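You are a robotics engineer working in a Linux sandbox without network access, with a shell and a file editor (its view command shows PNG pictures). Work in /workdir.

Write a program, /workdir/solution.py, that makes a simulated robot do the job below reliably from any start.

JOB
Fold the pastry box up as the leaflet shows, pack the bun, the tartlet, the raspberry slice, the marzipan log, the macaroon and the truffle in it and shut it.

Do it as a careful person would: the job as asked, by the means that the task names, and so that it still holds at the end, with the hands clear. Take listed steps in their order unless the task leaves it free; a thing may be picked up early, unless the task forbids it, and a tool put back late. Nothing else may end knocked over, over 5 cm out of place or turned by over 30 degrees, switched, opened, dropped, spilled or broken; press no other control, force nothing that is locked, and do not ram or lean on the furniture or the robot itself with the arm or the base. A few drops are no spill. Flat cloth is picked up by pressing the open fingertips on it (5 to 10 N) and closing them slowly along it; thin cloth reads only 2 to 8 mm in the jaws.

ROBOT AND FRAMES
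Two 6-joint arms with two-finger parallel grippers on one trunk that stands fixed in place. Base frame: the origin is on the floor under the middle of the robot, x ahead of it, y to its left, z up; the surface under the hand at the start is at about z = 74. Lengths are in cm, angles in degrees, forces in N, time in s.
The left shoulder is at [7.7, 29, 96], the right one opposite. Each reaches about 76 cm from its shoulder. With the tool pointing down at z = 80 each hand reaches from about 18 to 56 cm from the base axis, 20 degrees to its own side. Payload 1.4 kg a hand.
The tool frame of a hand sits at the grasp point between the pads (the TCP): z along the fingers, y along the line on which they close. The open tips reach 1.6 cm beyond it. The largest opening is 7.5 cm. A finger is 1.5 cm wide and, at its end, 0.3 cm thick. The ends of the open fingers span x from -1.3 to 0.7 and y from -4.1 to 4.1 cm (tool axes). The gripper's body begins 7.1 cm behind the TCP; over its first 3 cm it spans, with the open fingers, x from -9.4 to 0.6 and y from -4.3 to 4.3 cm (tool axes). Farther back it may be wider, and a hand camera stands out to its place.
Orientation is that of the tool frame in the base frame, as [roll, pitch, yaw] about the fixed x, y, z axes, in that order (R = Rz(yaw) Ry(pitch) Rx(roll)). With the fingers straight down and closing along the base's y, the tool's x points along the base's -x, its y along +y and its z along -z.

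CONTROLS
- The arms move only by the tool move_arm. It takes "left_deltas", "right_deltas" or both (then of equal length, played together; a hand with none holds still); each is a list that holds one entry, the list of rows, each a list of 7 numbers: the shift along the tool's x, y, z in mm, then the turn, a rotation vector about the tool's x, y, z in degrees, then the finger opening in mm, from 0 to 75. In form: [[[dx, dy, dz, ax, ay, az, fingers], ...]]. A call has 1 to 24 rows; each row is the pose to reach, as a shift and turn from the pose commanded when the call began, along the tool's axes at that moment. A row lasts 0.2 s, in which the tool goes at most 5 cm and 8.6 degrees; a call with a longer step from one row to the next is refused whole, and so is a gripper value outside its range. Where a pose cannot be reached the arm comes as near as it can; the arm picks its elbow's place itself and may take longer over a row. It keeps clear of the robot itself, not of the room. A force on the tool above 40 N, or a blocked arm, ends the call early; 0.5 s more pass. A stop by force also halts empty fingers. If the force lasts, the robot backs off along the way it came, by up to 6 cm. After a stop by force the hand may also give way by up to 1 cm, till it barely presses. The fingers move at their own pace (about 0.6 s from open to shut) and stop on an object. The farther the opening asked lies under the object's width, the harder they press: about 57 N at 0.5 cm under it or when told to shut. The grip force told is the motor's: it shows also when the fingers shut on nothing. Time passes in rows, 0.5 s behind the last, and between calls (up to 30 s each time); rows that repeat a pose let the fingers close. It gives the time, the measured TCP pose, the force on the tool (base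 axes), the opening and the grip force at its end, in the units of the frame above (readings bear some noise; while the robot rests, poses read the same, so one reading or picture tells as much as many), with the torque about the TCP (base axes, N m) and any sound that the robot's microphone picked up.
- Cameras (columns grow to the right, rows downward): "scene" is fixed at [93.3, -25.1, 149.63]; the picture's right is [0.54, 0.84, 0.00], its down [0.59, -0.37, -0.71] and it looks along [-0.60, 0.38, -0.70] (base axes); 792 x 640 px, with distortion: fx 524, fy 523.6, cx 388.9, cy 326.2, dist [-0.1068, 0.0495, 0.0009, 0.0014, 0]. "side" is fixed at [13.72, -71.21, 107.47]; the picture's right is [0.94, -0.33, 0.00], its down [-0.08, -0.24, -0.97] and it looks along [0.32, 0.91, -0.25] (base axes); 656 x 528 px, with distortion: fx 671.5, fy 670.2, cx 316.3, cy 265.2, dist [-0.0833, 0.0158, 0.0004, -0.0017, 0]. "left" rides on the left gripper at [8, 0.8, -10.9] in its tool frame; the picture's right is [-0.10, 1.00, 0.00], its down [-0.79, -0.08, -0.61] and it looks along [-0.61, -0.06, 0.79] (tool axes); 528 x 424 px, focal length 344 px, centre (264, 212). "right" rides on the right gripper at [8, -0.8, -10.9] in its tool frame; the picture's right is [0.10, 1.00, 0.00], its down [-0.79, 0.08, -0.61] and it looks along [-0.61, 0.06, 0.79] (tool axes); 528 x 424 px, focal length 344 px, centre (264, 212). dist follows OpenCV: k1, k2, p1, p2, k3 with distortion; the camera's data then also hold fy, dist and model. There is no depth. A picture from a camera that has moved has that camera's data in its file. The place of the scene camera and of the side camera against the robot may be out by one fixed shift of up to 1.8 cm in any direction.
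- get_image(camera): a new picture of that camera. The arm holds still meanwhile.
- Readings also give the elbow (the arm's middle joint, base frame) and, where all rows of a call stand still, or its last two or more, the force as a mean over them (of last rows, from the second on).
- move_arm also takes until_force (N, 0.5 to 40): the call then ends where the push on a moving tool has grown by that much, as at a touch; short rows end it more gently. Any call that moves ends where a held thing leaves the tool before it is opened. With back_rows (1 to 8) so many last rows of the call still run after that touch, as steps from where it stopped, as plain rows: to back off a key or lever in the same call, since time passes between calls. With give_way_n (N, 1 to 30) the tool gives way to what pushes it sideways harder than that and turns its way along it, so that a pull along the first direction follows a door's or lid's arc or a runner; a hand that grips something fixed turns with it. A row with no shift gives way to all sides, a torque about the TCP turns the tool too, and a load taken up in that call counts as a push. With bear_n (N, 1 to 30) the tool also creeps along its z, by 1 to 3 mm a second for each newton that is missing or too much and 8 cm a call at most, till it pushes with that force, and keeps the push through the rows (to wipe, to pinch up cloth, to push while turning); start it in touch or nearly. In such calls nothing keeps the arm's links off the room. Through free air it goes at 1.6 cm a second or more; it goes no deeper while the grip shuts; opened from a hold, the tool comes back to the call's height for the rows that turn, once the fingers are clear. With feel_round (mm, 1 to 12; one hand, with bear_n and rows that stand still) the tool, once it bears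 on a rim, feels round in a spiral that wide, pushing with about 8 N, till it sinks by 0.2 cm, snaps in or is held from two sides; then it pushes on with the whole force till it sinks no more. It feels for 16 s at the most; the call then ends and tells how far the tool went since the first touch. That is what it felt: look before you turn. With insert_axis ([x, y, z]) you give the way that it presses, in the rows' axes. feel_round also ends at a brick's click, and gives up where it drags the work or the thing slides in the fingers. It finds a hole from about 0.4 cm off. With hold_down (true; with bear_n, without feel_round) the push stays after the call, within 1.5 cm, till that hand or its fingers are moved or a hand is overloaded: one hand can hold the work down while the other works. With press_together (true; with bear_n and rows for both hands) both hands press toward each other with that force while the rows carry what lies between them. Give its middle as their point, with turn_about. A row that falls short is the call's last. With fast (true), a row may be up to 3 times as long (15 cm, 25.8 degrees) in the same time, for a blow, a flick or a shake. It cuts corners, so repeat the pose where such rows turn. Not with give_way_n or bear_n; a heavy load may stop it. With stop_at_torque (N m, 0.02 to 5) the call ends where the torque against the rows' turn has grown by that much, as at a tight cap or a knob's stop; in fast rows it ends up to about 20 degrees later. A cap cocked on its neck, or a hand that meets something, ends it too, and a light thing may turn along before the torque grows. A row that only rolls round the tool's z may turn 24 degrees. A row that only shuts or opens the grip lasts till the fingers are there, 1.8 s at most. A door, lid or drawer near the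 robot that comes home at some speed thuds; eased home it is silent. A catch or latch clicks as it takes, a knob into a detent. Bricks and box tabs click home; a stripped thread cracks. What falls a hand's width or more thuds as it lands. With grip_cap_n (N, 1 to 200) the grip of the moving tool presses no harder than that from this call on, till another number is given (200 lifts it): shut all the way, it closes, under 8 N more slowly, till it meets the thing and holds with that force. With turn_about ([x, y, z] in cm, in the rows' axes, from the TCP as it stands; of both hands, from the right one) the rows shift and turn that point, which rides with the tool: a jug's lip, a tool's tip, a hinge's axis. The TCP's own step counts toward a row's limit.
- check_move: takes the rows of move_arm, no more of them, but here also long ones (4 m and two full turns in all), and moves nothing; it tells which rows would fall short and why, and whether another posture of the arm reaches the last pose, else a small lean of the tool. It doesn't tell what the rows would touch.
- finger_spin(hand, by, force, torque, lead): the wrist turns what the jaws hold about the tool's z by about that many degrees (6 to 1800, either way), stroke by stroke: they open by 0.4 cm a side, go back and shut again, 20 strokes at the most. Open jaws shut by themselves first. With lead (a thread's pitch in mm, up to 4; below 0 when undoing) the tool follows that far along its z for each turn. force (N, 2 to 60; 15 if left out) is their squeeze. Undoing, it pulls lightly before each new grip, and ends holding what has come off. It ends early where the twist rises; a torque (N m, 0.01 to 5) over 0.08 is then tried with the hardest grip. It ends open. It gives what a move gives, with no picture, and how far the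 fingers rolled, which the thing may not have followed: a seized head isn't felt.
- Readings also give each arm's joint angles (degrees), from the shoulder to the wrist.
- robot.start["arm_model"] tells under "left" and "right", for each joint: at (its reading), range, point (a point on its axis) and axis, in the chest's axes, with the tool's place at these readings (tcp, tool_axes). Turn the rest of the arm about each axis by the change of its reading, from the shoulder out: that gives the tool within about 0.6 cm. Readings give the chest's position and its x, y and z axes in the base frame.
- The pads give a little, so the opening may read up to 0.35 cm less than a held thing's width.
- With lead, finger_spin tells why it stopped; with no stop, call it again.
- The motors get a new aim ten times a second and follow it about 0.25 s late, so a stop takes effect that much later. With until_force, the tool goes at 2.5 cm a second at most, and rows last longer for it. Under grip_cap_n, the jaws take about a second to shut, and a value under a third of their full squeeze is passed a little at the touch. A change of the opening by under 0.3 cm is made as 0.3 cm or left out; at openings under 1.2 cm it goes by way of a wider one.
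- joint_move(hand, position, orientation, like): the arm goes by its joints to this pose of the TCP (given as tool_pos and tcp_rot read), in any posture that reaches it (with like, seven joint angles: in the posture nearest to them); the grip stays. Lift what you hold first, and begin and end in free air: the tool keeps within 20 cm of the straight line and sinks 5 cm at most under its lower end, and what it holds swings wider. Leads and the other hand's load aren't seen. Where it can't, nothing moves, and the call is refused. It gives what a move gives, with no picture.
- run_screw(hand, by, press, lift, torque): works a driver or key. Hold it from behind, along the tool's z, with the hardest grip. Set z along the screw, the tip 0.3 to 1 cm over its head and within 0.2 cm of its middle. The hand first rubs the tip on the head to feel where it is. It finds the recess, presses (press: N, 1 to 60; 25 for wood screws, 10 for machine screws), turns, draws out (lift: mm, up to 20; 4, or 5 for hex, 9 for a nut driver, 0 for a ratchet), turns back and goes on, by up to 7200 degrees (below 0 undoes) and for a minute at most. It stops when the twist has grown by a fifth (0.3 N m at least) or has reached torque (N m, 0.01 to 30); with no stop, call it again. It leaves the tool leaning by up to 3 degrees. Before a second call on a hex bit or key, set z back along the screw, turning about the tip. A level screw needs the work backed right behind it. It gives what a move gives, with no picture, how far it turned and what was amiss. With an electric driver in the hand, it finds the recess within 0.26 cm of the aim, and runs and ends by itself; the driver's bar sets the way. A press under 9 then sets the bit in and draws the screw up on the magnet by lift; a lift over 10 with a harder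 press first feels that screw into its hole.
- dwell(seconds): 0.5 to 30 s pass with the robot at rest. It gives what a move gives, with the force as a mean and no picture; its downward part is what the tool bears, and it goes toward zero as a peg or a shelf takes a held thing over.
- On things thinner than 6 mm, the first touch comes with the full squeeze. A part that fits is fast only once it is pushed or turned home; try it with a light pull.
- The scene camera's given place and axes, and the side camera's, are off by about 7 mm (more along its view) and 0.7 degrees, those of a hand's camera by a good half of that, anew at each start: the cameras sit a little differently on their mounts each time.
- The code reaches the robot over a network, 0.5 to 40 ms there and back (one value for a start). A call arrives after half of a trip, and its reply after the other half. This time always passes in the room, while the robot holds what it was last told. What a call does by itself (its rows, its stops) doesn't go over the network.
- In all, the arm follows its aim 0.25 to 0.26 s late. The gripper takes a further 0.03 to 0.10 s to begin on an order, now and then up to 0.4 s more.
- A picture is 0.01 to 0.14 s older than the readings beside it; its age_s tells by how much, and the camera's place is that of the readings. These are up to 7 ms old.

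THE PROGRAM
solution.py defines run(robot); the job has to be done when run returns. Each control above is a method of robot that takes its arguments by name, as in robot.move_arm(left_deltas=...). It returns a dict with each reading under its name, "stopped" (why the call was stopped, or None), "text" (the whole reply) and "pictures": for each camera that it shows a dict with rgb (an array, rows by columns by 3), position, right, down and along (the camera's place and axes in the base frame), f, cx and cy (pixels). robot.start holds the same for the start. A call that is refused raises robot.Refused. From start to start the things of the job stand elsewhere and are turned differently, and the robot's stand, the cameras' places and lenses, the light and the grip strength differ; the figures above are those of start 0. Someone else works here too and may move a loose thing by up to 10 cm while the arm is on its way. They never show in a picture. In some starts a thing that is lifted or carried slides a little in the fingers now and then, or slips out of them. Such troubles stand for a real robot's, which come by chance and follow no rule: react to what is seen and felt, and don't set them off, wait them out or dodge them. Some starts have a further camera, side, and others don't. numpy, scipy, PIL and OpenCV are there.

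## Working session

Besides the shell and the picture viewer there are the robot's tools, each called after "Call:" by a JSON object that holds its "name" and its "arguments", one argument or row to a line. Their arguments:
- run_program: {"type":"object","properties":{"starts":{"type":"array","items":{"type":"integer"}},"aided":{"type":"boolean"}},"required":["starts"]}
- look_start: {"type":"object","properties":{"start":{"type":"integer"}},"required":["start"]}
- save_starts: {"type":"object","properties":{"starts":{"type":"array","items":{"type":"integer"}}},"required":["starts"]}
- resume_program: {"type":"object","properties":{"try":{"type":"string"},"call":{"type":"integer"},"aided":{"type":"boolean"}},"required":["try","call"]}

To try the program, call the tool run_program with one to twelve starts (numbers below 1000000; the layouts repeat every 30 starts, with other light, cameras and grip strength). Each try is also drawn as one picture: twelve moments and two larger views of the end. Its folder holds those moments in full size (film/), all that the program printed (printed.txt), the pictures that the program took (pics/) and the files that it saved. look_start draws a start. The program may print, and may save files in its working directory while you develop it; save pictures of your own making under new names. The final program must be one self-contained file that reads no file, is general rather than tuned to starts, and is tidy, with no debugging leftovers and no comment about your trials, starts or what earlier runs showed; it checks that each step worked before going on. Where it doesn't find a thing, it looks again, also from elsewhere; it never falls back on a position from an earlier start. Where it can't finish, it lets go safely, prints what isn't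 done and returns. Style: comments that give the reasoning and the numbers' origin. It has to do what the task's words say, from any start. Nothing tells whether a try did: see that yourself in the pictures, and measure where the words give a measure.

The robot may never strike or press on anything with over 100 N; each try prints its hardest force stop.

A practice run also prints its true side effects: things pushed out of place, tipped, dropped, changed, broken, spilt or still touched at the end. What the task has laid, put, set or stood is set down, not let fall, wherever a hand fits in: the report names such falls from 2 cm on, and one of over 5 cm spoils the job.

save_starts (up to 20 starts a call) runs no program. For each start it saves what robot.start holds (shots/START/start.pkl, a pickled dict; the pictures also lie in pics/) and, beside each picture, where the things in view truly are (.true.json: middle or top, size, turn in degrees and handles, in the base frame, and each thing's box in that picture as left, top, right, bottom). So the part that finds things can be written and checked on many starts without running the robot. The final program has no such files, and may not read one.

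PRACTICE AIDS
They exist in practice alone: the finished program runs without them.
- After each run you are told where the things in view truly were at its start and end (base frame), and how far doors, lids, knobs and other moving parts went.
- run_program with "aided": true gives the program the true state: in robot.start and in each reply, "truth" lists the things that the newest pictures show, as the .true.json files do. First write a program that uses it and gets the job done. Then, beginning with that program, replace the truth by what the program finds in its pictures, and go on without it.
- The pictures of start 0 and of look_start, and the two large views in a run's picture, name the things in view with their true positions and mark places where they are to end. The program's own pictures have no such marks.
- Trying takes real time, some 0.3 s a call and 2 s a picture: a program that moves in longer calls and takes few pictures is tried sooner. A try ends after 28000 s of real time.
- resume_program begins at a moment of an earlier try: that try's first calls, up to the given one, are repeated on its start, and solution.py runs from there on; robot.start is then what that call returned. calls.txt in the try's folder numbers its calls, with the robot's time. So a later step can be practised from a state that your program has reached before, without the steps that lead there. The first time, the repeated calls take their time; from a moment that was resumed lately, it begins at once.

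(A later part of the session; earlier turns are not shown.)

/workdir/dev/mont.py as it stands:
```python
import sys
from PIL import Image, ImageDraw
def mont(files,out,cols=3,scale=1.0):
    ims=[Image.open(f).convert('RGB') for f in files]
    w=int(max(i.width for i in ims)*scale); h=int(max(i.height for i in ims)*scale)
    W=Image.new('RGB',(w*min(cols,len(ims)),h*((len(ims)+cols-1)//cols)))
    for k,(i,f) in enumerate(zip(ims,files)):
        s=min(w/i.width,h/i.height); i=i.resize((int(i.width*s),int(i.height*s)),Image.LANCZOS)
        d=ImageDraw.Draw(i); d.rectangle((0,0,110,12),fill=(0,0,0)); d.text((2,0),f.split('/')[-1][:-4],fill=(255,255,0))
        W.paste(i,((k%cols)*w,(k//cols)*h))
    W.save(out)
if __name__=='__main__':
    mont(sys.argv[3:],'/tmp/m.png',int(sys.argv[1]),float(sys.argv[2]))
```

Call:
{"name": "run_program", "arguments": {
  "starts": [4022,4027,4034,4035,4036,4037,4038,4039],
  "aided": true
}}

```text
start 4022: the program ran to its end; ended at 1948 s after 813 calls; force stops 0; side effects: gift slice broken; picture: runs/116_start4022/film.png
truly, at the start (base frame, cm): pastry box middle [42.6, 13.8, 74.1], turned -84.0 degrees; bun middle [51.2, -19.1, 75.8], turned -117.0 degrees; pastry box inside top [42.8, 13.8, 74.3], turned -84.0 degrees; tartlet middle [46.8, -27.6, 75.6], turned -117.0 degrees; raspberry slice middle [43.6, -15.2, 75.7], turned -117.0 degrees; marzipan log middle [39.2, -23.7, 75.9], turned -117.0 degrees; macaroon middle [36.0, -11.3, 75.9], turned -117.0 degrees; truffle middle [31.7, -19.8, 75.9], turned -117.0 degrees; pastry box right front ear middle [33.2, 1.1, 74.1], turned to -0.0 degrees (shut 90.0, open 0.0); pastry box inner wall middle [26.7, 12.0, 74.1], turned to 0.0 degrees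 (shut 90.0, open 0.0); pastry box wall top middle [29.4, 12.3, 74.1], turned to -0.0 degrees (shut 90.0, open 0.0); pastry box front wall middle [32.1, 12.6, 74.1], turned to -0.0 degrees (shut 90.0, open 0.0); pastry box right side middle [43.9, 2.3, 74.1], turned to 0.0 degrees (shut 90.0, open 0.0); pastry box left front ear middle [30.6, 24.1, 74.1], turned to -0.0 degrees (shut 90.0, open 0.0); pastry box left side middle [41.3, 25.3, 74.1], turned to 0.0 degrees (shut 90.0, open 0.0); pastry box right back ear middle [54.4, 3.5, 74.1], turned to 0.0 degrees (shut 90.0, open 0.0)
truly, at the end (base frame, cm): pastry box middle [34.5, 16.8, 74.1], turned 2.0 degrees; bun middle [30.3, 19.5, 75.3], turned -35.0 degrees; pastry box inside top [34.5, 16.9, 74.3], turned 2.0 degrees; tartlet middle [30.5, 13.5, 75.1], turned -26.0 degrees; raspberry slice middle [35.8, 14.0, 75.2], turned -89.0 degrees; marzipan log middle [35.0, 20.8, 75.4], turned -98.0 degrees; macaroon middle [39.8, 19.1, 75.4], turned -67.0 degrees; truffle middle [40.0, 13.7, 75.4], turned -66.0 degrees; pastry box back wall middle [34.2, 25.0, 76.6], turned to 87.4 degrees (shut 90.0, open 0.0); pastry box left back ear middle [27.7, 24.4, 76.6], turned to 89.4 degrees (shut 90.0, open 0.0); pastry box right back ear middle [40.7, 24.9, 76.6], turned to 89.4 degrees (shut 90.0, open 0.0); pastry box lid middle [34.5, 17.5, 78.9], turned to 93.1 degrees (shut 90.0, open 0.0); pastry box left lid wing middle [25.8, 16.9, 77.0], turned to 91.7 degrees (shut 90.0, open 0.0); pastry box right lid wing middle [43.1, 17.5, 77.0], turned to 92.5 degrees (shut 90.0, open 0.0); pastry box left side middle [25.3, 16.4, 76.6], turned to 89.5 degrees (shut 90.0, open 0.0); pastry box right side middle [43.7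, 17.1, 76.6], turned to 89.5 degrees (shut 90.0, open 0.0)
truly, parts that move: pastry box right front ear turns from 90 (shut) to 0 (open) degrees: -0 at the start, -9.5 to 149.1 on the way, 89.6 at the end; pastry box inner wall turns from 90 (shut) to 0 (open) degrees: 0 at the start, -3.1 to 109 on the way, 97.9 at the end; pastry box wall top turns from 90 (shut) to 0 (open) degrees: -0 at the start, -0.2 to 107.1 on the way, 81.1 at the end; pastry box front wall turns from 90 (shut) to 0 (open) degrees: -0 at the start, -3.4 to 91.6 on the way, 89.5 at the end; pastry box right side turns from 90 (shut) to 0 (open) degrees: 0 at the start, 0 to 139.1 on the way, 89.5 at the end; pastry box left front ear turns from 90 (shut) to 0 (open) degrees: -0 at the start, -2.9 to 148.9 on the way, 89.6 at the end; pastry box left side turns from 90 (shut) to 0 (open) degrees: 0 at the start, 0 to 136.6 on the way, 89.5 at the end; pastry box right back ear turns from 90 (shut) to 0 (open) degrees: 0 at the start, -9.4 to 152.4 on the way, 89.4 at the end

start 4027: the program ran to its end; ended at 1893 s after 812 calls; force stops 0; side effects: none; picture: runs/116_start4027/film.png
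truly, at the start (base frame, cm): pastry box middle [34.0, 19.3, 74.1], turned 24.0 degrees; bun middle [58.5, -15.4, 75.8], turned -63.0 degrees; pastry box inside top [33.9, 19.5, 74.3], turned 24.0 degrees; tartlet middle [62.8, -23.9, 75.6], turned -63.0 degrees; raspberry slice middle [50.9, -19.2, 75.7], turned -63.0 degrees; marzipan log middle [55.3, -27.8, 75.9], turned -63.0 degrees; macaroon middle [43.3, -23.1, 75.9], turned -63.0 degrees; truffle middle [47.7, -31.7, 75.9], turned -63.0 degrees; pastry box left front ear middle [27.8, 4.8, 74.1], turned to -0.0 degrees (shut 90.0, open 0.0); pastry box left side middle [23.4, 14.6, 74.1], turned to 0.0 degrees (shut 90.0, open 0.0); pastry box front wall middle [38.3, 9.7, 74.1], turned to -0.0 degrees (shut 90.0, open 0.0); pastry box wall top middle [39.4, 7.2, 74.1], turned to -0.0 degrees (shut 90.0, open 0.0); pastry box inner wall middle [40.5, 4.7, 74.1], turned to -0.0 degrees (shut 90.0, open 0.0); pastry box left back ear middle [19.2, 24.3, 74.1], turned to 0.0 degrees (shut 90.0, open 0.0); pastry board middle [53.1, -23.5, 74.4], turned -63.0 degrees; pastry box back wall middle [29.7, 29.0, 74.1], turned to -0.0 degrees (shut 90.0, open 0.0)
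truly, at the end (base frame, cm): pastry box middle [35.2, 17.1, 74.1], turned 4.0 degrees; bun middle [30.7, 19.5, 75.3], turned 11.0 degrees; pastry box inside top [35.1, 17.3, 74.3], turned 4.0 degrees; tartlet middle [31.3, 13.8, 75.1], turned 21.0 degrees; raspberry slice middle [36.4, 14.3, 75.2], turned 93.0 degrees; marzipan log middle [35.7, 20.6, 75.4], turned 84.0 degrees; macaroon middle [40.0, 19.5, 75.4], turned 17.0 degrees; truffle middle [40.7, 14.6, 75.4], turned 27.0 degrees; pastry box back wall middle [34.5, 25.3, 76.6], turned to 87.3 degrees (shut 90.0, open 0.0); pastry box right back ear middle [41.0, 25.4, 76.6], turned to 89.4 degrees (shut 90.0, open 0.0); pastry box left back ear middle [28.1, 24.4, 76.6], turned to 89.6 degrees (shut 90.0, open 0.0); pastry box lid middle [35.1, 17.8, 79.1], turned to 91.7 degrees (shut 90.0, open 0.0); pastry box right lid wing middle [43.8, 18.1, 77.2], turned to 91.6 degrees (shut 90.0, open 0.0); pastry box left lid wing middle [26.4, 16.8, 77.2], turned to 88.9 degrees (shut 90.0, open 0.0); pastry box right side middle [44.3, 17.8, 76.6], turned to 89.5 degrees (shut 90.0, open 0.0); pastry box left side middle [26.0, 16.4, 76.6], turned to 89.5 degrees (shut 90.0, open 0.0)
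truly, parts that move: pastry box left front ear turns from 90 (shut) to 0 (open) degrees: -0 at the start, -6.8 to 148.6 on the way, 89.6 at the end; pastry box left side turns from 90 (shut) to 0 (open) degrees: 0 at the start, 0 to 139.4 on the way, 89.5 at the end; pastry box front wall turns from 90 (shut) to 0 (open) degrees: -0 at the start, -2.3 to 90.8 on the way, 89.5 at the end; pastry box wall top turns from 90 (shut) to 0 (open) degrees: -0 at the start, -0.2 to 107.5 on the way, 81.4 at the end; pastry box inner wall turns from 90 (shut) to 0 (open) degrees: -0 at the start, -3.5 to 109.2 on the way, 97.6 at the end; pastry box left back ear turns from 90 (shut) to 0 (open) degrees: 0 at the start, -7.1 to 151.7 on the way, 89.6 at the end; pastry box back wall turns from 90 (shut) to 0 (open) degrees: -0 at the start, -0.2 to 90.5 on the way, 87.3 at the end; pastry box right front ear turns from 90 (shut) to 0 (open) degrees: -0 at the start, -6.7 to 149.7 on the way, 89.6 at the end

start 4034: the program ran to its end; ended at 1660 s after 686 calls; force stops 0; side effects: none; picture: runs/116_start4034/film.png
truly, at the start (base frame, cm): pastry box middle [41.2, 24.8, 74.1], turned -86.0 degrees; bun middle [27.3, 1.1, 75.8], turned 9.0 degrees; pastry box inside top [41.3, 24.8, 74.3], turned -86.0 degrees; tartlet middle [36.8, 2.5, 75.6], turned 9.0 degrees; raspberry slice middle [28.6, -7.3, 75.7], turned 9.0 degrees; marzipan log middle [38.1, -5.9, 75.9], turned 9.0 degrees; macaroon middle [29.8, -15.7, 75.9], turned 9.0 degrees; truffle middle [39.3, -14.3, 75.9], turned 9.0 degrees; pastry board middle [33.3, -6.6, 74.4], turned 9.0 degrees; pastry box right front ear middle [31.3, 12.5, 74.1], turned to -0.0 degrees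 (shut 90.0, open 0.0); pastry box wall top middle [27.9, 23.8, 74.1], turned to -0.0 degrees (shut 90.0, open 0.0); pastry box front wall middle [30.6, 24.0, 74.1], turned to -0.0 degrees (shut 90.0, open 0.0); pastry box inner wall middle [25.2, 23.6, 74.1], turned to 0.0 degrees (shut 90.0, open 0.0); pastry box right side middle [42.0, 13.3, 74.1], turned to 0.0 degrees (shut 90.0, open 0.0); pastry box left front ear middle [29.6, 35.6, 74.1], turned to -0.0 degrees (shut 90.0, open 0.0); pastry box right back ear middle [52.5, 14.1, 74.1], turned to 0.0 degrees (shut 90.0, open 0.0)
truly, at the end (base frame, cm): pastry box middle [34.1, 17.4, 74.1], turned -1.0 degrees; bun middle [27.3, 1.1, 75.8], turned 9.0 degrees; pastry box inside top [34.1, 17.6, 74.3], turned -1.0 degrees; tartlet middle [36.8, 2.5, 75.6], turned 9.0 degrees; raspberry slice middle [28.6, -7.3, 75.7], turned 9.0 degrees; marzipan log middle [38.1, -5.9, 75.9], turned 9.0 degrees; macaroon middle [29.8, -15.7, 75.9], turned 9.0 degrees; truffle middle [39.3, -14.3, 75.9], turned 9.0 degrees; pastry box lid flap middle [34.5, 37.6, 90.7], turned to 79.0 degrees (shut 90.0, open 0.0); pastry box left lid wing middle [25.7, 32.9, 84.8], turned to 89.2 degrees (shut 90.0, open 0.0); pastry box lid middle [34.5, 33.9, 83.3], turned to 7.0 degrees (shut 90.0, open 0.0); pastry box right lid wing middle [43.1, 32.5, 84.8], turned to 92.1 degrees (shut 90.0, open 0.0); pastry board middle [33.3, -6.6, 74.4], turned 9.0 degrees; pastry box left front ear middle [27.7, 9.7, 76.6], turned to 89.6 degrees (shut 90.0, open 0.0); pastry box left back ear middle [27.8, 25.4, 76.6], turned to 90.0 degrees (shut 90.0, open 0.0); pastry box back wall middle [34.3, 27.3, 75.8], turned to 43.3 degrees (shut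 90.0, open 0.0)
truly, parts that move: pastry box right front ear turns from 90 (shut) to 0 (open) degrees: -0 at the start, -6.7 to 149.2 on the way, 89.6 at the end; pastry box wall top turns from 90 (shut) to 0 (open) degrees: -0 at the start, -0.2 to 108.3 on the way, 80.9 at the end; pastry box front wall turns from 90 (shut) to 0 (open) degrees: -0 at the start, -2.1 to 91.3 on the way, 89.5 at the end; pastry box inner wall turns from 90 (shut) to 0 (open) degrees: 0 at the start, -3.3 to 109.3 on the way, 98.1 at the end; pastry box right side turns from 90 (shut) to 0 (open) degrees: 0 at the start, 0 to 139.2 on the way, 90.4 at the end; pastry box left front ear turns from 90 (shut) to 0 (open) degrees: -0 at the start, -1.6 to 149.2 on the way, 89.6 at the end; pastry box right back ear turns from 90 (shut) to 0 (open) degrees: 0 at the start, -6.8 to 151.9 on the way, 90 at the end; pastry box back wall turns from 90 (shut) to 0 (open) degrees: -0 at the start, -0.9 to 43.3 on the way, 43.3 at the end

start 4035: the program ran to its end; ended at 1434 s after 602 calls; force stops 1, the hardest at 40 N; side effects: none; picture: runs/116_start4035/film.png
truly, at the start (base frame, cm): pastry box middle [45.1, 24.0, 74.1], turned -93.0 degrees; bun middle [65.6, -10.1, 75.8], turned -114.0 degrees; pastry box inside top [45.3, 24.0, 74.3], turned -93.0 degrees; tartlet middle [61.8, -18.9, 75.6], turned -114.0 degrees; raspberry slice middle [57.9, -6.7, 75.7], turned -114.0 degrees; marzipan log middle [54.0, -15.5, 75.9], turned -114.0 degrees; macaroon middle [50.1, -3.3, 75.9], turned -114.0 degrees; truffle middle [46.2, -12.1, 75.9], turned -114.0 degrees; pastry box right front ear middle [33.8, 12.9, 74.1], turned to -0.0 degrees (shut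 90.0, open 0.0); pastry box right side middle [44.6, 12.4, 74.1], turned to 0.0 degrees (shut 90.0, open 0.0); pastry box wall top middle [31.8, 24.6, 74.1], turned to -0.0 degrees (shut 90.0, open 0.0); pastry box front wall middle [34.6, 24.5, 74.1], turned to -0.0 degrees (shut 90.0, open 0.0); pastry box inner wall middle [29.1, 24.7, 74.1], turned to 0.0 degrees (shut 90.0, open 0.0); pastry box right back ear middle [55.1, 11.9, 74.1], turned to 0.0 degrees (shut 90.0, open 0.0); pastry box left front ear middle [35.0, 36.0, 74.1], turned to -0.0 degrees (shut 90.0, open 0.0); pastry box back wall middle [55.7, 23.5, 74.1], turned to -0.0 degrees (shut 90.0, open 0.0)
truly, at the end (base frame, cm): pastry box middle [37.6, 23.5, 74.1], turned 2.0 degrees; bun middle [65.6, -10.1, 75.8], turned -114.0 degrees; pastry box inside top [37.6, 23.6, 74.3], turned 2.0 degrees; tartlet middle [61.8, -18.9, 75.6], turned -114.0 degrees; raspberry slice middle [57.9, -6.7, 75.7], turned -114.0 degrees; marzipan log middle [54.0, -15.5, 75.9], turned -114.0 degrees; macaroon middle [50.1, -3.3, 75.9], turned -114.0 degrees; truffle middle [46.2, -12.1, 75.9], turned -114.0 degrees; pastry box inner wall middle [37.9, 14.0, 80.1], turned to 69.6 degrees (shut 90.0, open 0.0); pastry box wall top middle [37.9, 12.2, 78.3], turned to 18.8 degrees (shut 90.0, open 0.0); pastry box left front ear middle [31.2, 15.3, 76.9], turned to 88.2 degrees (shut 90.0, open 0.0); pastry box front wall middle [37.9, 13.8, 76.1], turned to 51.9 degrees (shut 90.0, open 0.0); pastry box right front ear middle [44.4, 15.8, 76.9], turned to 88.2 degrees (shut 90.0, open 0.0); pastry box left side middle [28.1, 23.2, 76.5], turned to 82.3 degrees (shut 90.0, open 0.0); pastry box right side middle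 [47.0, 23.8, 76.5], turned to 82.3 degrees (shut 90.0, open 0.0); pastry box left back ear middle [30.5, 31.1, 76.9], turned to 89.4 degrees (shut 90.0, open 0.0)
truly, parts that move: pastry box right front ear turns from 90 (shut) to 0 (open) degrees: -0 at the start, -6.1 to 149.2 on the way, 88.2 at the end; pastry box right side turns from 90 (shut) to 0 (open) degrees: 0 at the start, 0 to 138.7 on the way, 82.3 at the end; pastry box wall top turns from 90 (shut) to 0 (open) degrees: -0 at the start, -2.7 to 107.8 on the way, 18.8 at the end; pastry box front wall turns from 90 (shut) to 0 (open) degrees: -0 at the start, -1.8 to 90.9 on the way, 51.9 at the end; pastry box inner wall turns from 90 (shut) to 0 (open) degrees: 0 at the start, -3.3 to 120.5 on the way, 69.6 at the end; pastry box right back ear turns from 90 (shut) to 0 (open) degrees: 0 at the start, -6.3 to 152.9 on the way, 90.1 at the end; pastry box left front ear turns from 90 (shut) to 0 (open) degrees: -0 at the start, -6.2 to 148.8 on the way, 88.2 at the end; pastry box back wall turns from 90 (shut) to 0 (open) degrees: -0 at the start, -0.8 to 6.4 on the way, 0.1 at the end

start 4036: the program ran to its end; ended at 1833 s after 767 calls; force stops 1, the hardest at 40 N; side effects: raspberry slice was let fall 4 cm into its place; picture: runs/116_start4036/film.png
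truly, at the start (base frame, cm): pastry box middle [35.6, 22.9, 74.1], turned 8.0 degrees; bun middle [30.2, -14.2, 75.8], turned 59.0 degrees; pastry box inside top [35.5, 23.1, 74.3], turned 8.0 degrees; tartlet middle [35.1, -6.0, 75.6], turned 59.0 degrees; raspberry slice middle [37.5, -18.6, 75.7], turned 59.0 degrees; marzipan log middle [42.4, -10.3, 75.9], turned 59.0 degrees; macaroon middle [44.8, -22.9, 75.9], turned 59.0 degrees; truffle middle [49.7, -14.7, 75.9], turned 59.0 degrees; pastry box left front ear middle [25.6, 10.6, 74.1], turned to -0.0 degrees (shut 90.0, open 0.0); pastry box wall top middle [37.4, 9.7, 74.1], turned to -0.0 degrees (shut 90.0, open 0.0); pastry box inner wall middle [37.8, 7.0, 74.1], turned to -0.0 degrees (shut 90.0, open 0.0); pastry box front wall middle [37.1, 12.4, 74.1], turned to -0.0 degrees (shut 90.0, open 0.0); pastry box left side middle [24.1, 21.3, 74.1], turned to 0.0 degrees (shut 90.0, open 0.0); pastry board middle [40.0, -14.5, 74.4], turned 59.0 degrees; pastry box right front ear middle [48.5, 13.9, 74.1], turned to -0.0 degrees (shut 90.0, open 0.0); pastry box left back ear middle [22.7, 31.7, 74.1], turned to 0.0 degrees (shut 90.0, open 0.0)
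truly, at the end (base frame, cm): pastry box middle [35.9, 15.1, 74.1], turned -8.0 degrees; bun middle [32.2, 18.6, 75.3], turned 105.0 degrees; pastry box inside top [35.9, 15.2, 74.3], turned -8.0 degrees; tartlet middle [31.3, 12.3, 75.1], turned 101.0 degrees; raspberry slice middle [41.3, 12.4, 75.2], turned -102.0 degrees; marzipan log middle [42.4, -10.3, 75.9], turned 59.0 degrees; macaroon middle [44.8, -22.9, 75.9], turned 59.0 degrees; truffle middle [49.7, -14.7, 75.9], turned 59.0 degrees; pastry box lid flap middle [38.6, 35.6, 90.3], turned to 79.6 degrees (shut 90.0, open 0.0); pastry box left lid wing middle [29.4, 31.7, 84.5], turned to 92.3 degrees (shut 90.0, open 0.0); pastry box lid middle [38.1, 31.7, 83.1], turned to 6.8 degrees (shut 90.0, open 0.0); pastry box left front ear middle [28.7, 8.1, 76.6], turned to 89.6 degrees (shut 90.0, open 0.0); pastry box wall top middle [34.9, 7.3, 79.0], turned to 81.1 degrees (shut 90.0, open 0.0); pastry box front wall middle [34.8, 6.9, 76.6], turned to 89.5 degrees (shut 90.0, open 0.0); pastry box right lid wing middle [46.5, 29.5, 84.5], turned to 91.7 degrees (shut 90.0, open 0.0); pastry box inner wall middle [34.9, 7.7, 76.7], turned to 98.0 degrees (shut 90.0, open 0.0)
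truly, parts that move: pastry box left front ear turns from 90 (shut) to 0 (open) degrees: -0 at the start, -6.3 to 148.5 on the way, 89.6 at the end; pastry box wall top turns from 90 (shut) to 0 (open) degrees: -0 at the start, -0.2 to 107 on the way, 81.1 at the end; pastry box inner wall turns from 90 (shut) to 0 (open) degrees: -0 at the start, -2.9 to 108.4 on the way, 98 at the end; pastry box front wall turns from 90 (shut) to 0 (open) degrees: -0 at the start, -1.9 to 90.8 on the way, 89.5 at the end; pastry box left side turns from 90 (shut) to 0 (open) degrees: 0 at the start, 0 to 138.8 on the way, 89.3 at the end; pastry box right front ear turns from 90 (shut) to 0 (open) degrees: -0 at the start, -6.7 to 149.4 on the way, 89.6 at the end; pastry box left back ear turns from 90 (shut) to 0 (open) degrees: 0 at the start, -6.4 to 151.8 on the way, 89.9 at the end; pastry box back wall turns from 90 (shut) to 0 (open) degrees: -0 at the start, -0.8 to 43.5 on the way, 41.6 at the end

start 4037: the program ran to its end; ended at 85 s after 37 calls; force stops 0; side effects: none; picture: runs/116_start4037/film.png
truly, at the start (base frame, cm): pastry box middle [40.8, 26.6, 74.1], turned -99.0 degrees; bun middle [41.1, -20.9, 75.8], turned 162.0 degrees; pastry box inside top [41.0, 26.6, 74.3], turned -99.0 degrees; tartlet middle [32.0, -17.9, 75.6], turned 162.0 degrees; raspberry slice middle [43.7, -12.8, 75.7], turned 162.0 degrees; marzipan log middle [34.6, -9.8, 75.9], turned 162.0 degrees; macaroon middle [46.4, -4.8, 75.9], turned 162.0 degrees; truffle middle [37.3, -1.7, 75.9], turned 162.0 degrees; pastry board middle [39.2, -11.3, 74.4], turned 162.0 degrees; pastry box right front ear middle [28.5, 16.8, 74.1], turned to -0.0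 degrees (shut 90.0, open 0.0); pastry box right side middle [39.1, 15.2, 74.1], turned to 0.0 degrees (shut 90.0, open 0.0); pastry box front wall middle [30.4, 28.2, 74.1], turned to -0.0 degrees (shut 90.0, open 0.0); pastry box wall top middle [27.6, 28.6, 74.1], turned to -0.0 degrees (shut 90.0, open 0.0); pastry box inner wall middle [25.0, 29.0, 74.1], turned to 0.0 degrees (shut 90.0, open 0.0); pastry box right back ear middle [49.5, 13.7, 74.1], turned to 0.0 degrees (shut 90.0, open 0.0); pastry box left front ear middle [31.9, 39.7, 74.1], turned to -0.0 degrees (shut 90.0, open 0.0)
truly, at the end (base frame, cm): pastry box middle [40.8, 26.6, 74.1], turned -99.0 degrees; bun middle [41.1, -20.9, 75.8], turned 162.0 degrees; pastry box inside top [41.0, 26.6, 74.3], turned -99.0 degrees; tartlet middle [32.0, -17.9, 75.6], turned 162.0 degrees; raspberry slice middle [43.7, -12.8, 75.7], turned 162.0 degrees; marzipan log middle [34.6, -9.8, 75.9], turned 162.0 degrees; macaroon middle [46.4, -4.8, 75.9], turned 162.0 degrees; truffle middle [37.3, -1.7, 75.9], turned 162.0 degrees; pastry box left front ear middle [31.9, 39.7, 74.1], turned to -0.0 degrees (shut 90.0, open 0.0); pastry box inner wall middle [25.0, 29.0, 74.1], turned to 0.0 degrees (shut 90.0, open 0.0); pastry board middle [39.2, -11.3, 74.4], turned 162.0 degrees; pastry box wall top middle [27.6, 28.6, 74.1], turned to -0.0 degrees (shut 90.0, open 0.0); pastry box front wall middle [30.4, 28.2, 74.1], turned to -0.0 degrees (shut 90.0, open 0.0); pastry box left side middle [42.5, 38.1, 74.1], turned to 0.0 degrees (shut 90.0, open 0.0); pastry box right front ear middle [28.5, 16.8, 74.1], turned to -0.0 degrees (shut 90.0, open 0.0); pastry box left back ear middle [52.9, 36.5,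 74.1], turned to 0.0 degrees (shut 90.0, open 0.0)
truly, parts that move: pastry box right front ear turns from 90 (shut) to 0 (open) degrees: -0 at the start, -0 to -0 on the way, -0 at the end; pastry box right side turns from 90 (shut) to 0 (open) degrees: 0 at the start, 0 to 0 on the way, 0 at the end; pastry box front wall turns from 90 (shut) to 0 (open) degrees: -0 at the start, -0 to -0 on the way, -0 at the end; pastry box wall top turns from 90 (shut) to 0 (open) degrees: -0 at the start, -0 to -0 on the way, -0 at the end; pastry box inner wall turns from 90 (shut) to 0 (open) degrees: 0 at the start, 0 to 0 on the way, 0 at the end; pastry box right back ear turns from 90 (shut) to 0 (open) degrees: 0 at the start, 0 to 0 on the way, 0 at the end; pastry box left front ear turns from 90 (shut) to 0 (open) degrees: -0 at the start, -0 to -0 on the way, -0 at the end; pastry box back wall turns from 90 (shut) to 0 (open) degrees: -0 at the start, -0 to -0 on the way, -0 at the end

start 4038: the program ran to its end; ended at 2103 s after 894 calls; force stops 0; side effects: none; picture: runs/116_start4038/film.png
truly, at the start (base frame, cm): pastry box middle [37.1, 5.6, 74.1], turned -80.0 degrees; bun middle [23.8, -33.2, 75.8], turned 103.0 degrees; pastry box inside top [37.2, 5.6, 74.3], turned -80.0 degrees; tartlet middle [21.6, -23.9, 75.6], turned 103.0 degrees; raspberry slice middle [32.1, -31.3, 75.7], turned 103.0 degrees; marzipan log middle [29.9, -21.9, 75.9], turned 103.0 degrees; macaroon middle [40.4, -29.3, 75.9], turned 103.0 degrees; truffle middle [38.2, -20.0, 75.9], turned 103.0 degrees; pastry box right front ear middle [28.4, -7.6, 74.1], turned to -0.0 degrees (shut 90.0, open 0.0); pastry box front wall middle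 [26.6, 3.8, 74.1], turned to -0.0 degrees (shut 90.0, open 0.0); pastry box wall top middle [23.9, 3.4, 74.1], turned to -0.0 degrees (shut 90.0, open 0.0); pastry box inner wall middle [21.3, 2.9, 74.1], turned to -0.0 degrees (shut 90.0, open 0.0); pastry board middle [31.0, -26.6, 74.4], turned 103.0 degrees; pastry box right side middle [39.0, -5.8, 74.1], turned to 0.0 degrees (shut 90.0, open 0.0); pastry box left front ear middle [24.5, 15.2, 74.1], turned to -0.0 degrees (shut 90.0, open 0.0); pastry box right back ear middle [49.4, -4.0, 74.1], turned to 0.0 degrees (shut 90.0, open 0.0)
truly, at the end (base frame, cm): pastry box middle [35.6, 16.4, 74.1], turned 1.0 degrees; pastry box inside top [35.6, 16.6, 74.3], turned 1.0 degrees; raspberry slice middle [36.6, 13.2, 75.2], turned -90.0 degrees; marzipan log middle [36.3, 19.8, 75.4], turned 81.0 degrees; macaroon middle [40.9, 18.5, 75.4], turned -167.0 degrees; truffle middle [41.0, 13.1, 75.4], turned 170.0 degrees; pastry box left lid wing middle [26.9, 16.6, 77.1], turned to 91.1 degrees (shut 90.0, open 0.0); pastry box left side middle [26.4, 16.2, 76.6], turned to 89.5 degrees (shut 90.0, open 0.0); pastry box left back ear middle [28.9, 24.1, 76.6], turned to 89.4 degrees (shut 90.0, open 0.0); pastry box lid middle [35.5, 17.1, 79.0], turned to 92.5 degrees (shut 90.0, open 0.0); pastry box back wall middle [35.4, 24.7, 76.6], turned to 87.3 degrees (shut 90.0, open 0.0); pastry box wall top middle [35.7, 8.6, 79.0], turned to 81.2 degrees (shut 90.0, open 0.0); pastry box lid flap middle [35.7, 9.4, 77.0], turned to 87.1 degrees (shut 90.0, open 0.0); pastry box inner wall middle [35.7, 8.9, 76.7], turned to 97.9 degrees (shut 90.0, open 0.0); pastry box front wall middle [35.7, 8.2, 76.6],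 turned to 89.5 degrees (shut 90.0, open 0.0); pastry box right back ear middle [41.9, 24.4, 76.6], turned to 89.4 degrees (shut 90.0, open 0.0)
truly, parts that move: pastry box right front ear turns from 90 (shut) to 0 (open) degrees: -0 at the start, -7.5 to 149.2 on the way, 89.6 at the end; pastry box front wall turns from 90 (shut) to 0 (open) degrees: -0 at the start, -3.9 to 90.8 on the way, 89.5 at the end; pastry box wall top turns from 90 (shut) to 0 (open) degrees: -0 at the start, -0.2 to 107.2 on the way, 81.2 at the end; pastry box inner wall turns from 90 (shut) to 0 (open) degrees: -0 at the start, -3.7 to 108 on the way, 97.9 at the end; pastry box right side turns from 90 (shut) to 0 (open) degrees: 0 at the start, 0 to 138.1 on the way, 89.5 at the end; pastry box left front ear turns from 90 (shut) to 0 (open) degrees: -0 at the start, -0.7 to 149 on the way, 89.6 at the end; pastry box right back ear turns from 90 (shut) to 0 (open) degrees: 0 at the start, -7.5 to 152.7 on the way, 89.4 at the end; pastry box back wall turns from 90 (shut) to 0 (open) degrees: -0 at the start, -1 to 90.5 on the way, 87.3 at the end

start 4039: the program ran to its end; ended at 2257 s after 977 calls; force stops 3, the hardest at 40 N; side effects: none; picture: runs/116_start4039/film.png
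truly, at the start (base frame, cm): pastry box middle [44.1, 20.4, 74.1], turned 36.0 degrees; bun middle [36.7, -18.3, 75.8], turned 94.0 degrees; pastry box inside top [44.0, 20.5, 74.3], turned 36.0 degrees; tartlet middle [36.1, -8.7, 75.6], turned 94.0 degrees; raspberry slice middle [45.2, -17.7, 75.7], turned 94.0 degrees; marzipan log middle [44.6, -8.2, 75.9], turned 94.0 degrees; macaroon middle [53.6, -17.2, 75.9], turned 94.0 degrees; truffle middle [53.0, -7.6, 75.9], turned 94.0 degrees; pastry box left side middle [34.7, 13.7, 74.1], turned to 0.0 degrees (shut 90.0, open 0.0); pastry box left back ear middle [28.6, 22.2, 74.1], turned to 0.0 degrees (shut 90.0, open 0.0); pastry box left front ear middle [40.9, 4.9, 74.1], turned to -0.0 degrees (shut 90.0, open 0.0); pastry box back wall middle [37.9, 29.0, 74.1], turned to -0.0 degrees (shut 90.0, open 0.0); pastry board middle [44.9, -13.0, 74.4], turned 94.0 degrees; pastry box front wall middle [50.2, 11.8, 74.1], turned to -0.0 degrees (shut 90.0, open 0.0); pastry box left lid wing middle [23.3, 31.3, 74.1], turned to 0.0 degrees (shut 90.0, open 0.0); pastry box wall top middle [51.8, 9.6, 74.1], turned to -0.0 degrees (shut 90.0, open 0.0)
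truly, at the end (base frame, cm): pastry box middle [34.4, 16.2, 74.1], turned 2.0 degrees; bun middle [30.3, 19.2, 75.3], turned 165.0 degrees; pastry box inside top [34.4, 16.3, 74.3], turned 2.0 degrees; tartlet middle [30.4, 12.9, 75.1], turned 153.0 degrees; raspberry slice middle [35.4, 13.5, 75.2], turned 90.0 degrees; marzipan log middle [35.0, 19.7, 75.4], turned 90.0 degrees; macaroon middle [39.4, 18.3, 75.4], turned 169.0 degrees; truffle middle [39.7, 13.2, 75.4], turned 162.0 degrees; pastry box back wall middle [34.1, 24.4, 76.6], turned to 87.3 degrees (shut 90.0, open 0.0); pastry box left back ear middle [27.7, 23.8, 76.6], turned to 89.4 degrees (shut 90.0, open 0.0); pastry box right back ear middle [40.6, 24.3, 76.6], turned to 89.4 degrees (shut 90.0, open 0.0); pastry box lid middle [34.4, 16.9, 79.0], turned to 92.2 degrees (shut 90.0, open 0.0); pastry box left lid wing middle [25.7, 16.2, 77.2], turned to 90.1 degrees (shut 90.0, open 0.0); pastry box right lid wing middle [43.1, 16.9, 77.2], turned to 89.2 degrees (shut 90.0, open 0.0); pastry box left side middle [25.3, 15.8, 76.6], turned to 89.5 degrees (shut 90.0, open 0.0); pastry box right side middle [43.6, 16.5, 76.6], turned to 89.5 degrees (shut 90.0, open 0.0)
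truly, parts that move: pastry box left side turns from 90 (shut) to 0 (open) degrees: 0 at the start, 0 to 137.8 on the way, 89.5 at the end; pastry box left back ear turns from 90 (shut) to 0 (open) degrees: 0 at the start, -4.8 to 151.4 on the way, 89.4 at the end; pastry box left front ear turns from 90 (shut) to 0 (open) degrees: -0 at the start, -4.7 to 148.5 on the way, 89.6 at the end; pastry box back wall turns from 90 (shut) to 0 (open) degrees: -0 at the start, -0.8 to 90.5 on the way, 87.3 at the end; pastry box front wall turns from 90 (shut) to 0 (open) degrees: -0 at the start, -2.5 to 90.8 on the way, 89.5 at the end; pastry box left lid wing turns from 90 (shut) to 0 (open) degrees: 0 at the start, 0 to 151.6 on the way, 90.1 at the end; pastry box wall top turns from 90 (shut) to 0 (open) degrees: -0 at the start, -0.3 to 107.3 on the way, 81.3 at the end; pastry box inner wall turns from 90 (shut) to 0 (open) degrees: -0 at the start, -3 to 109.8 on the way, 97.8 at the end
```

```bash
cd /workdir; cp /tmp/sol_v3.py solution.py; for s in 4034 4035 4036 4037; do echo == $s; grep -h '>>\|!!\|Error\|File' runs/116_start$s/out.txt | tail -9 | cut -c1-170; done
```

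```text
== 4034
>> 603 look @34.9,17.4,-1 err 0.1,-0.1,-0.1 s0.89
>> 604 hold_down right (-1, 0, -2.5, -22)
>> 609 lift_lid 1
>> 624 look @34.8,17.5,-1 err 0.0,-0.0,-0.3 B=20/20 L=-0/-1 s0.92
>> 625 hold_down right (-1, 0, -2.5, -22)
>> 630 raise_back 0
>> 647 look @34.9,17.5,-2 err 0.1,-0.1,-0.6 B=44/43 L=5/7 s0.90
>> P 686 bun ?
!! GiveUp the bun can't be found
== 4035
>> 520 lock_front (-1, 30)
>> 546 look @37.5,23.1,2 err -0.2,-0.2,-0.5 F=50/52 T=66/19 I=19/70 s0.92
>> 546 hold_down left (-1, 0, 2, 28)
>> 550 lock_front (-1, 30)
>> 572 look @37.6,23.1,2 err -0.1,-0.1,-0.6 F=46/52 T=60/19 I=30/70 s0.84
>> 572 hold_down left (-1, 0, 2, 28)
>> 576 lock_front (-1, 30)
>> 602 look @37.5,23.2,2 err -0.2,-0.1,-0.5 F=50/52 T=66/19 I=19/70 s0.92
!! GiveUp the front wall isn't locked
== 4036
>> P 705 tar in 
>> P 707 ras e-0.3,-0.7
>> grip 0.98 [59. 22.] (90, 22)
>> P touch -0.47
>> P pick  z-0.5 o3.1
>> Trouble in carry stopped in row 21 (right hand): the held thing left the tool; the commanded pose is now the measured one
>> Trouble in carry stopped in row 6 (right hand): the held thing left the tool; the commanded pose is now the measured one
>> P 767 ras ?
!! GiveUp the raspberry slice can't be found
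== 4037
>> mis [1.2 0.5 0.5 0.8 1.1 0.8 0.7 1.4 1.3]
>> mis [1.  0.5 0.5 0.8 1.1 0.8 0.8 0.9 0.9]
>> mis [1.  0.5 0.5 0.8 1.1 0.8 0.8 0.9 0.9]
>> mis [1.  0.5 0.5 0.8 1.1 0.8 0.8 0.9 0.9]
>> 30 cal left True [ 0.2 -0.8  0.7 -3.5  0.3 -2.9 -0.6  1.2 -0.1]
!! GiveUp the blank can't be made out
```

```bash
cd /workdir; grep -v '^[0-9]' runs/116_start4037/out.txt | cut -c1-150 | head -20; ls runs/116_start4037/pics | grep png | tr '\n' ' '; cd runs/116_start4037/pics; python /workdir/dev/mont.py 3 0.55 $(ls *scene.png)
```

```text
>> mis [1.2 0.5 0.5 0.8 1.1 0.8 0.7 1.4 1.3]
>> mis [1.  0.5 0.5 0.8 1.1 0.8 0.8 0.9 0.9]
>> mis [1.  0.5 0.5 0.8 1.1 0.8 0.8 0.9 0.9]
>> mis [1.  0.5 0.5 0.8 1.1 0.8 0.8 0.9 0.9]
>> 30 cal left True [ 0.2 -0.8  0.7 -3.5  0.3 -2.9 -0.6  1.2 -0.1]
!! GiveUp the blank can't be made out
END 37 None
000_left.png 000_right.png 000_scene.png 000_side.png 002_scene.png 006_scene.png 008_scene.png 010_scene.png 012_scene.png 016_left.png 019_left.png 021_left.png 024_left.png 026_left.png 029_left.png 031_left.png 034_left.png 036_left.png 040_scene.png 042_scene.png 044_scene.png 
```

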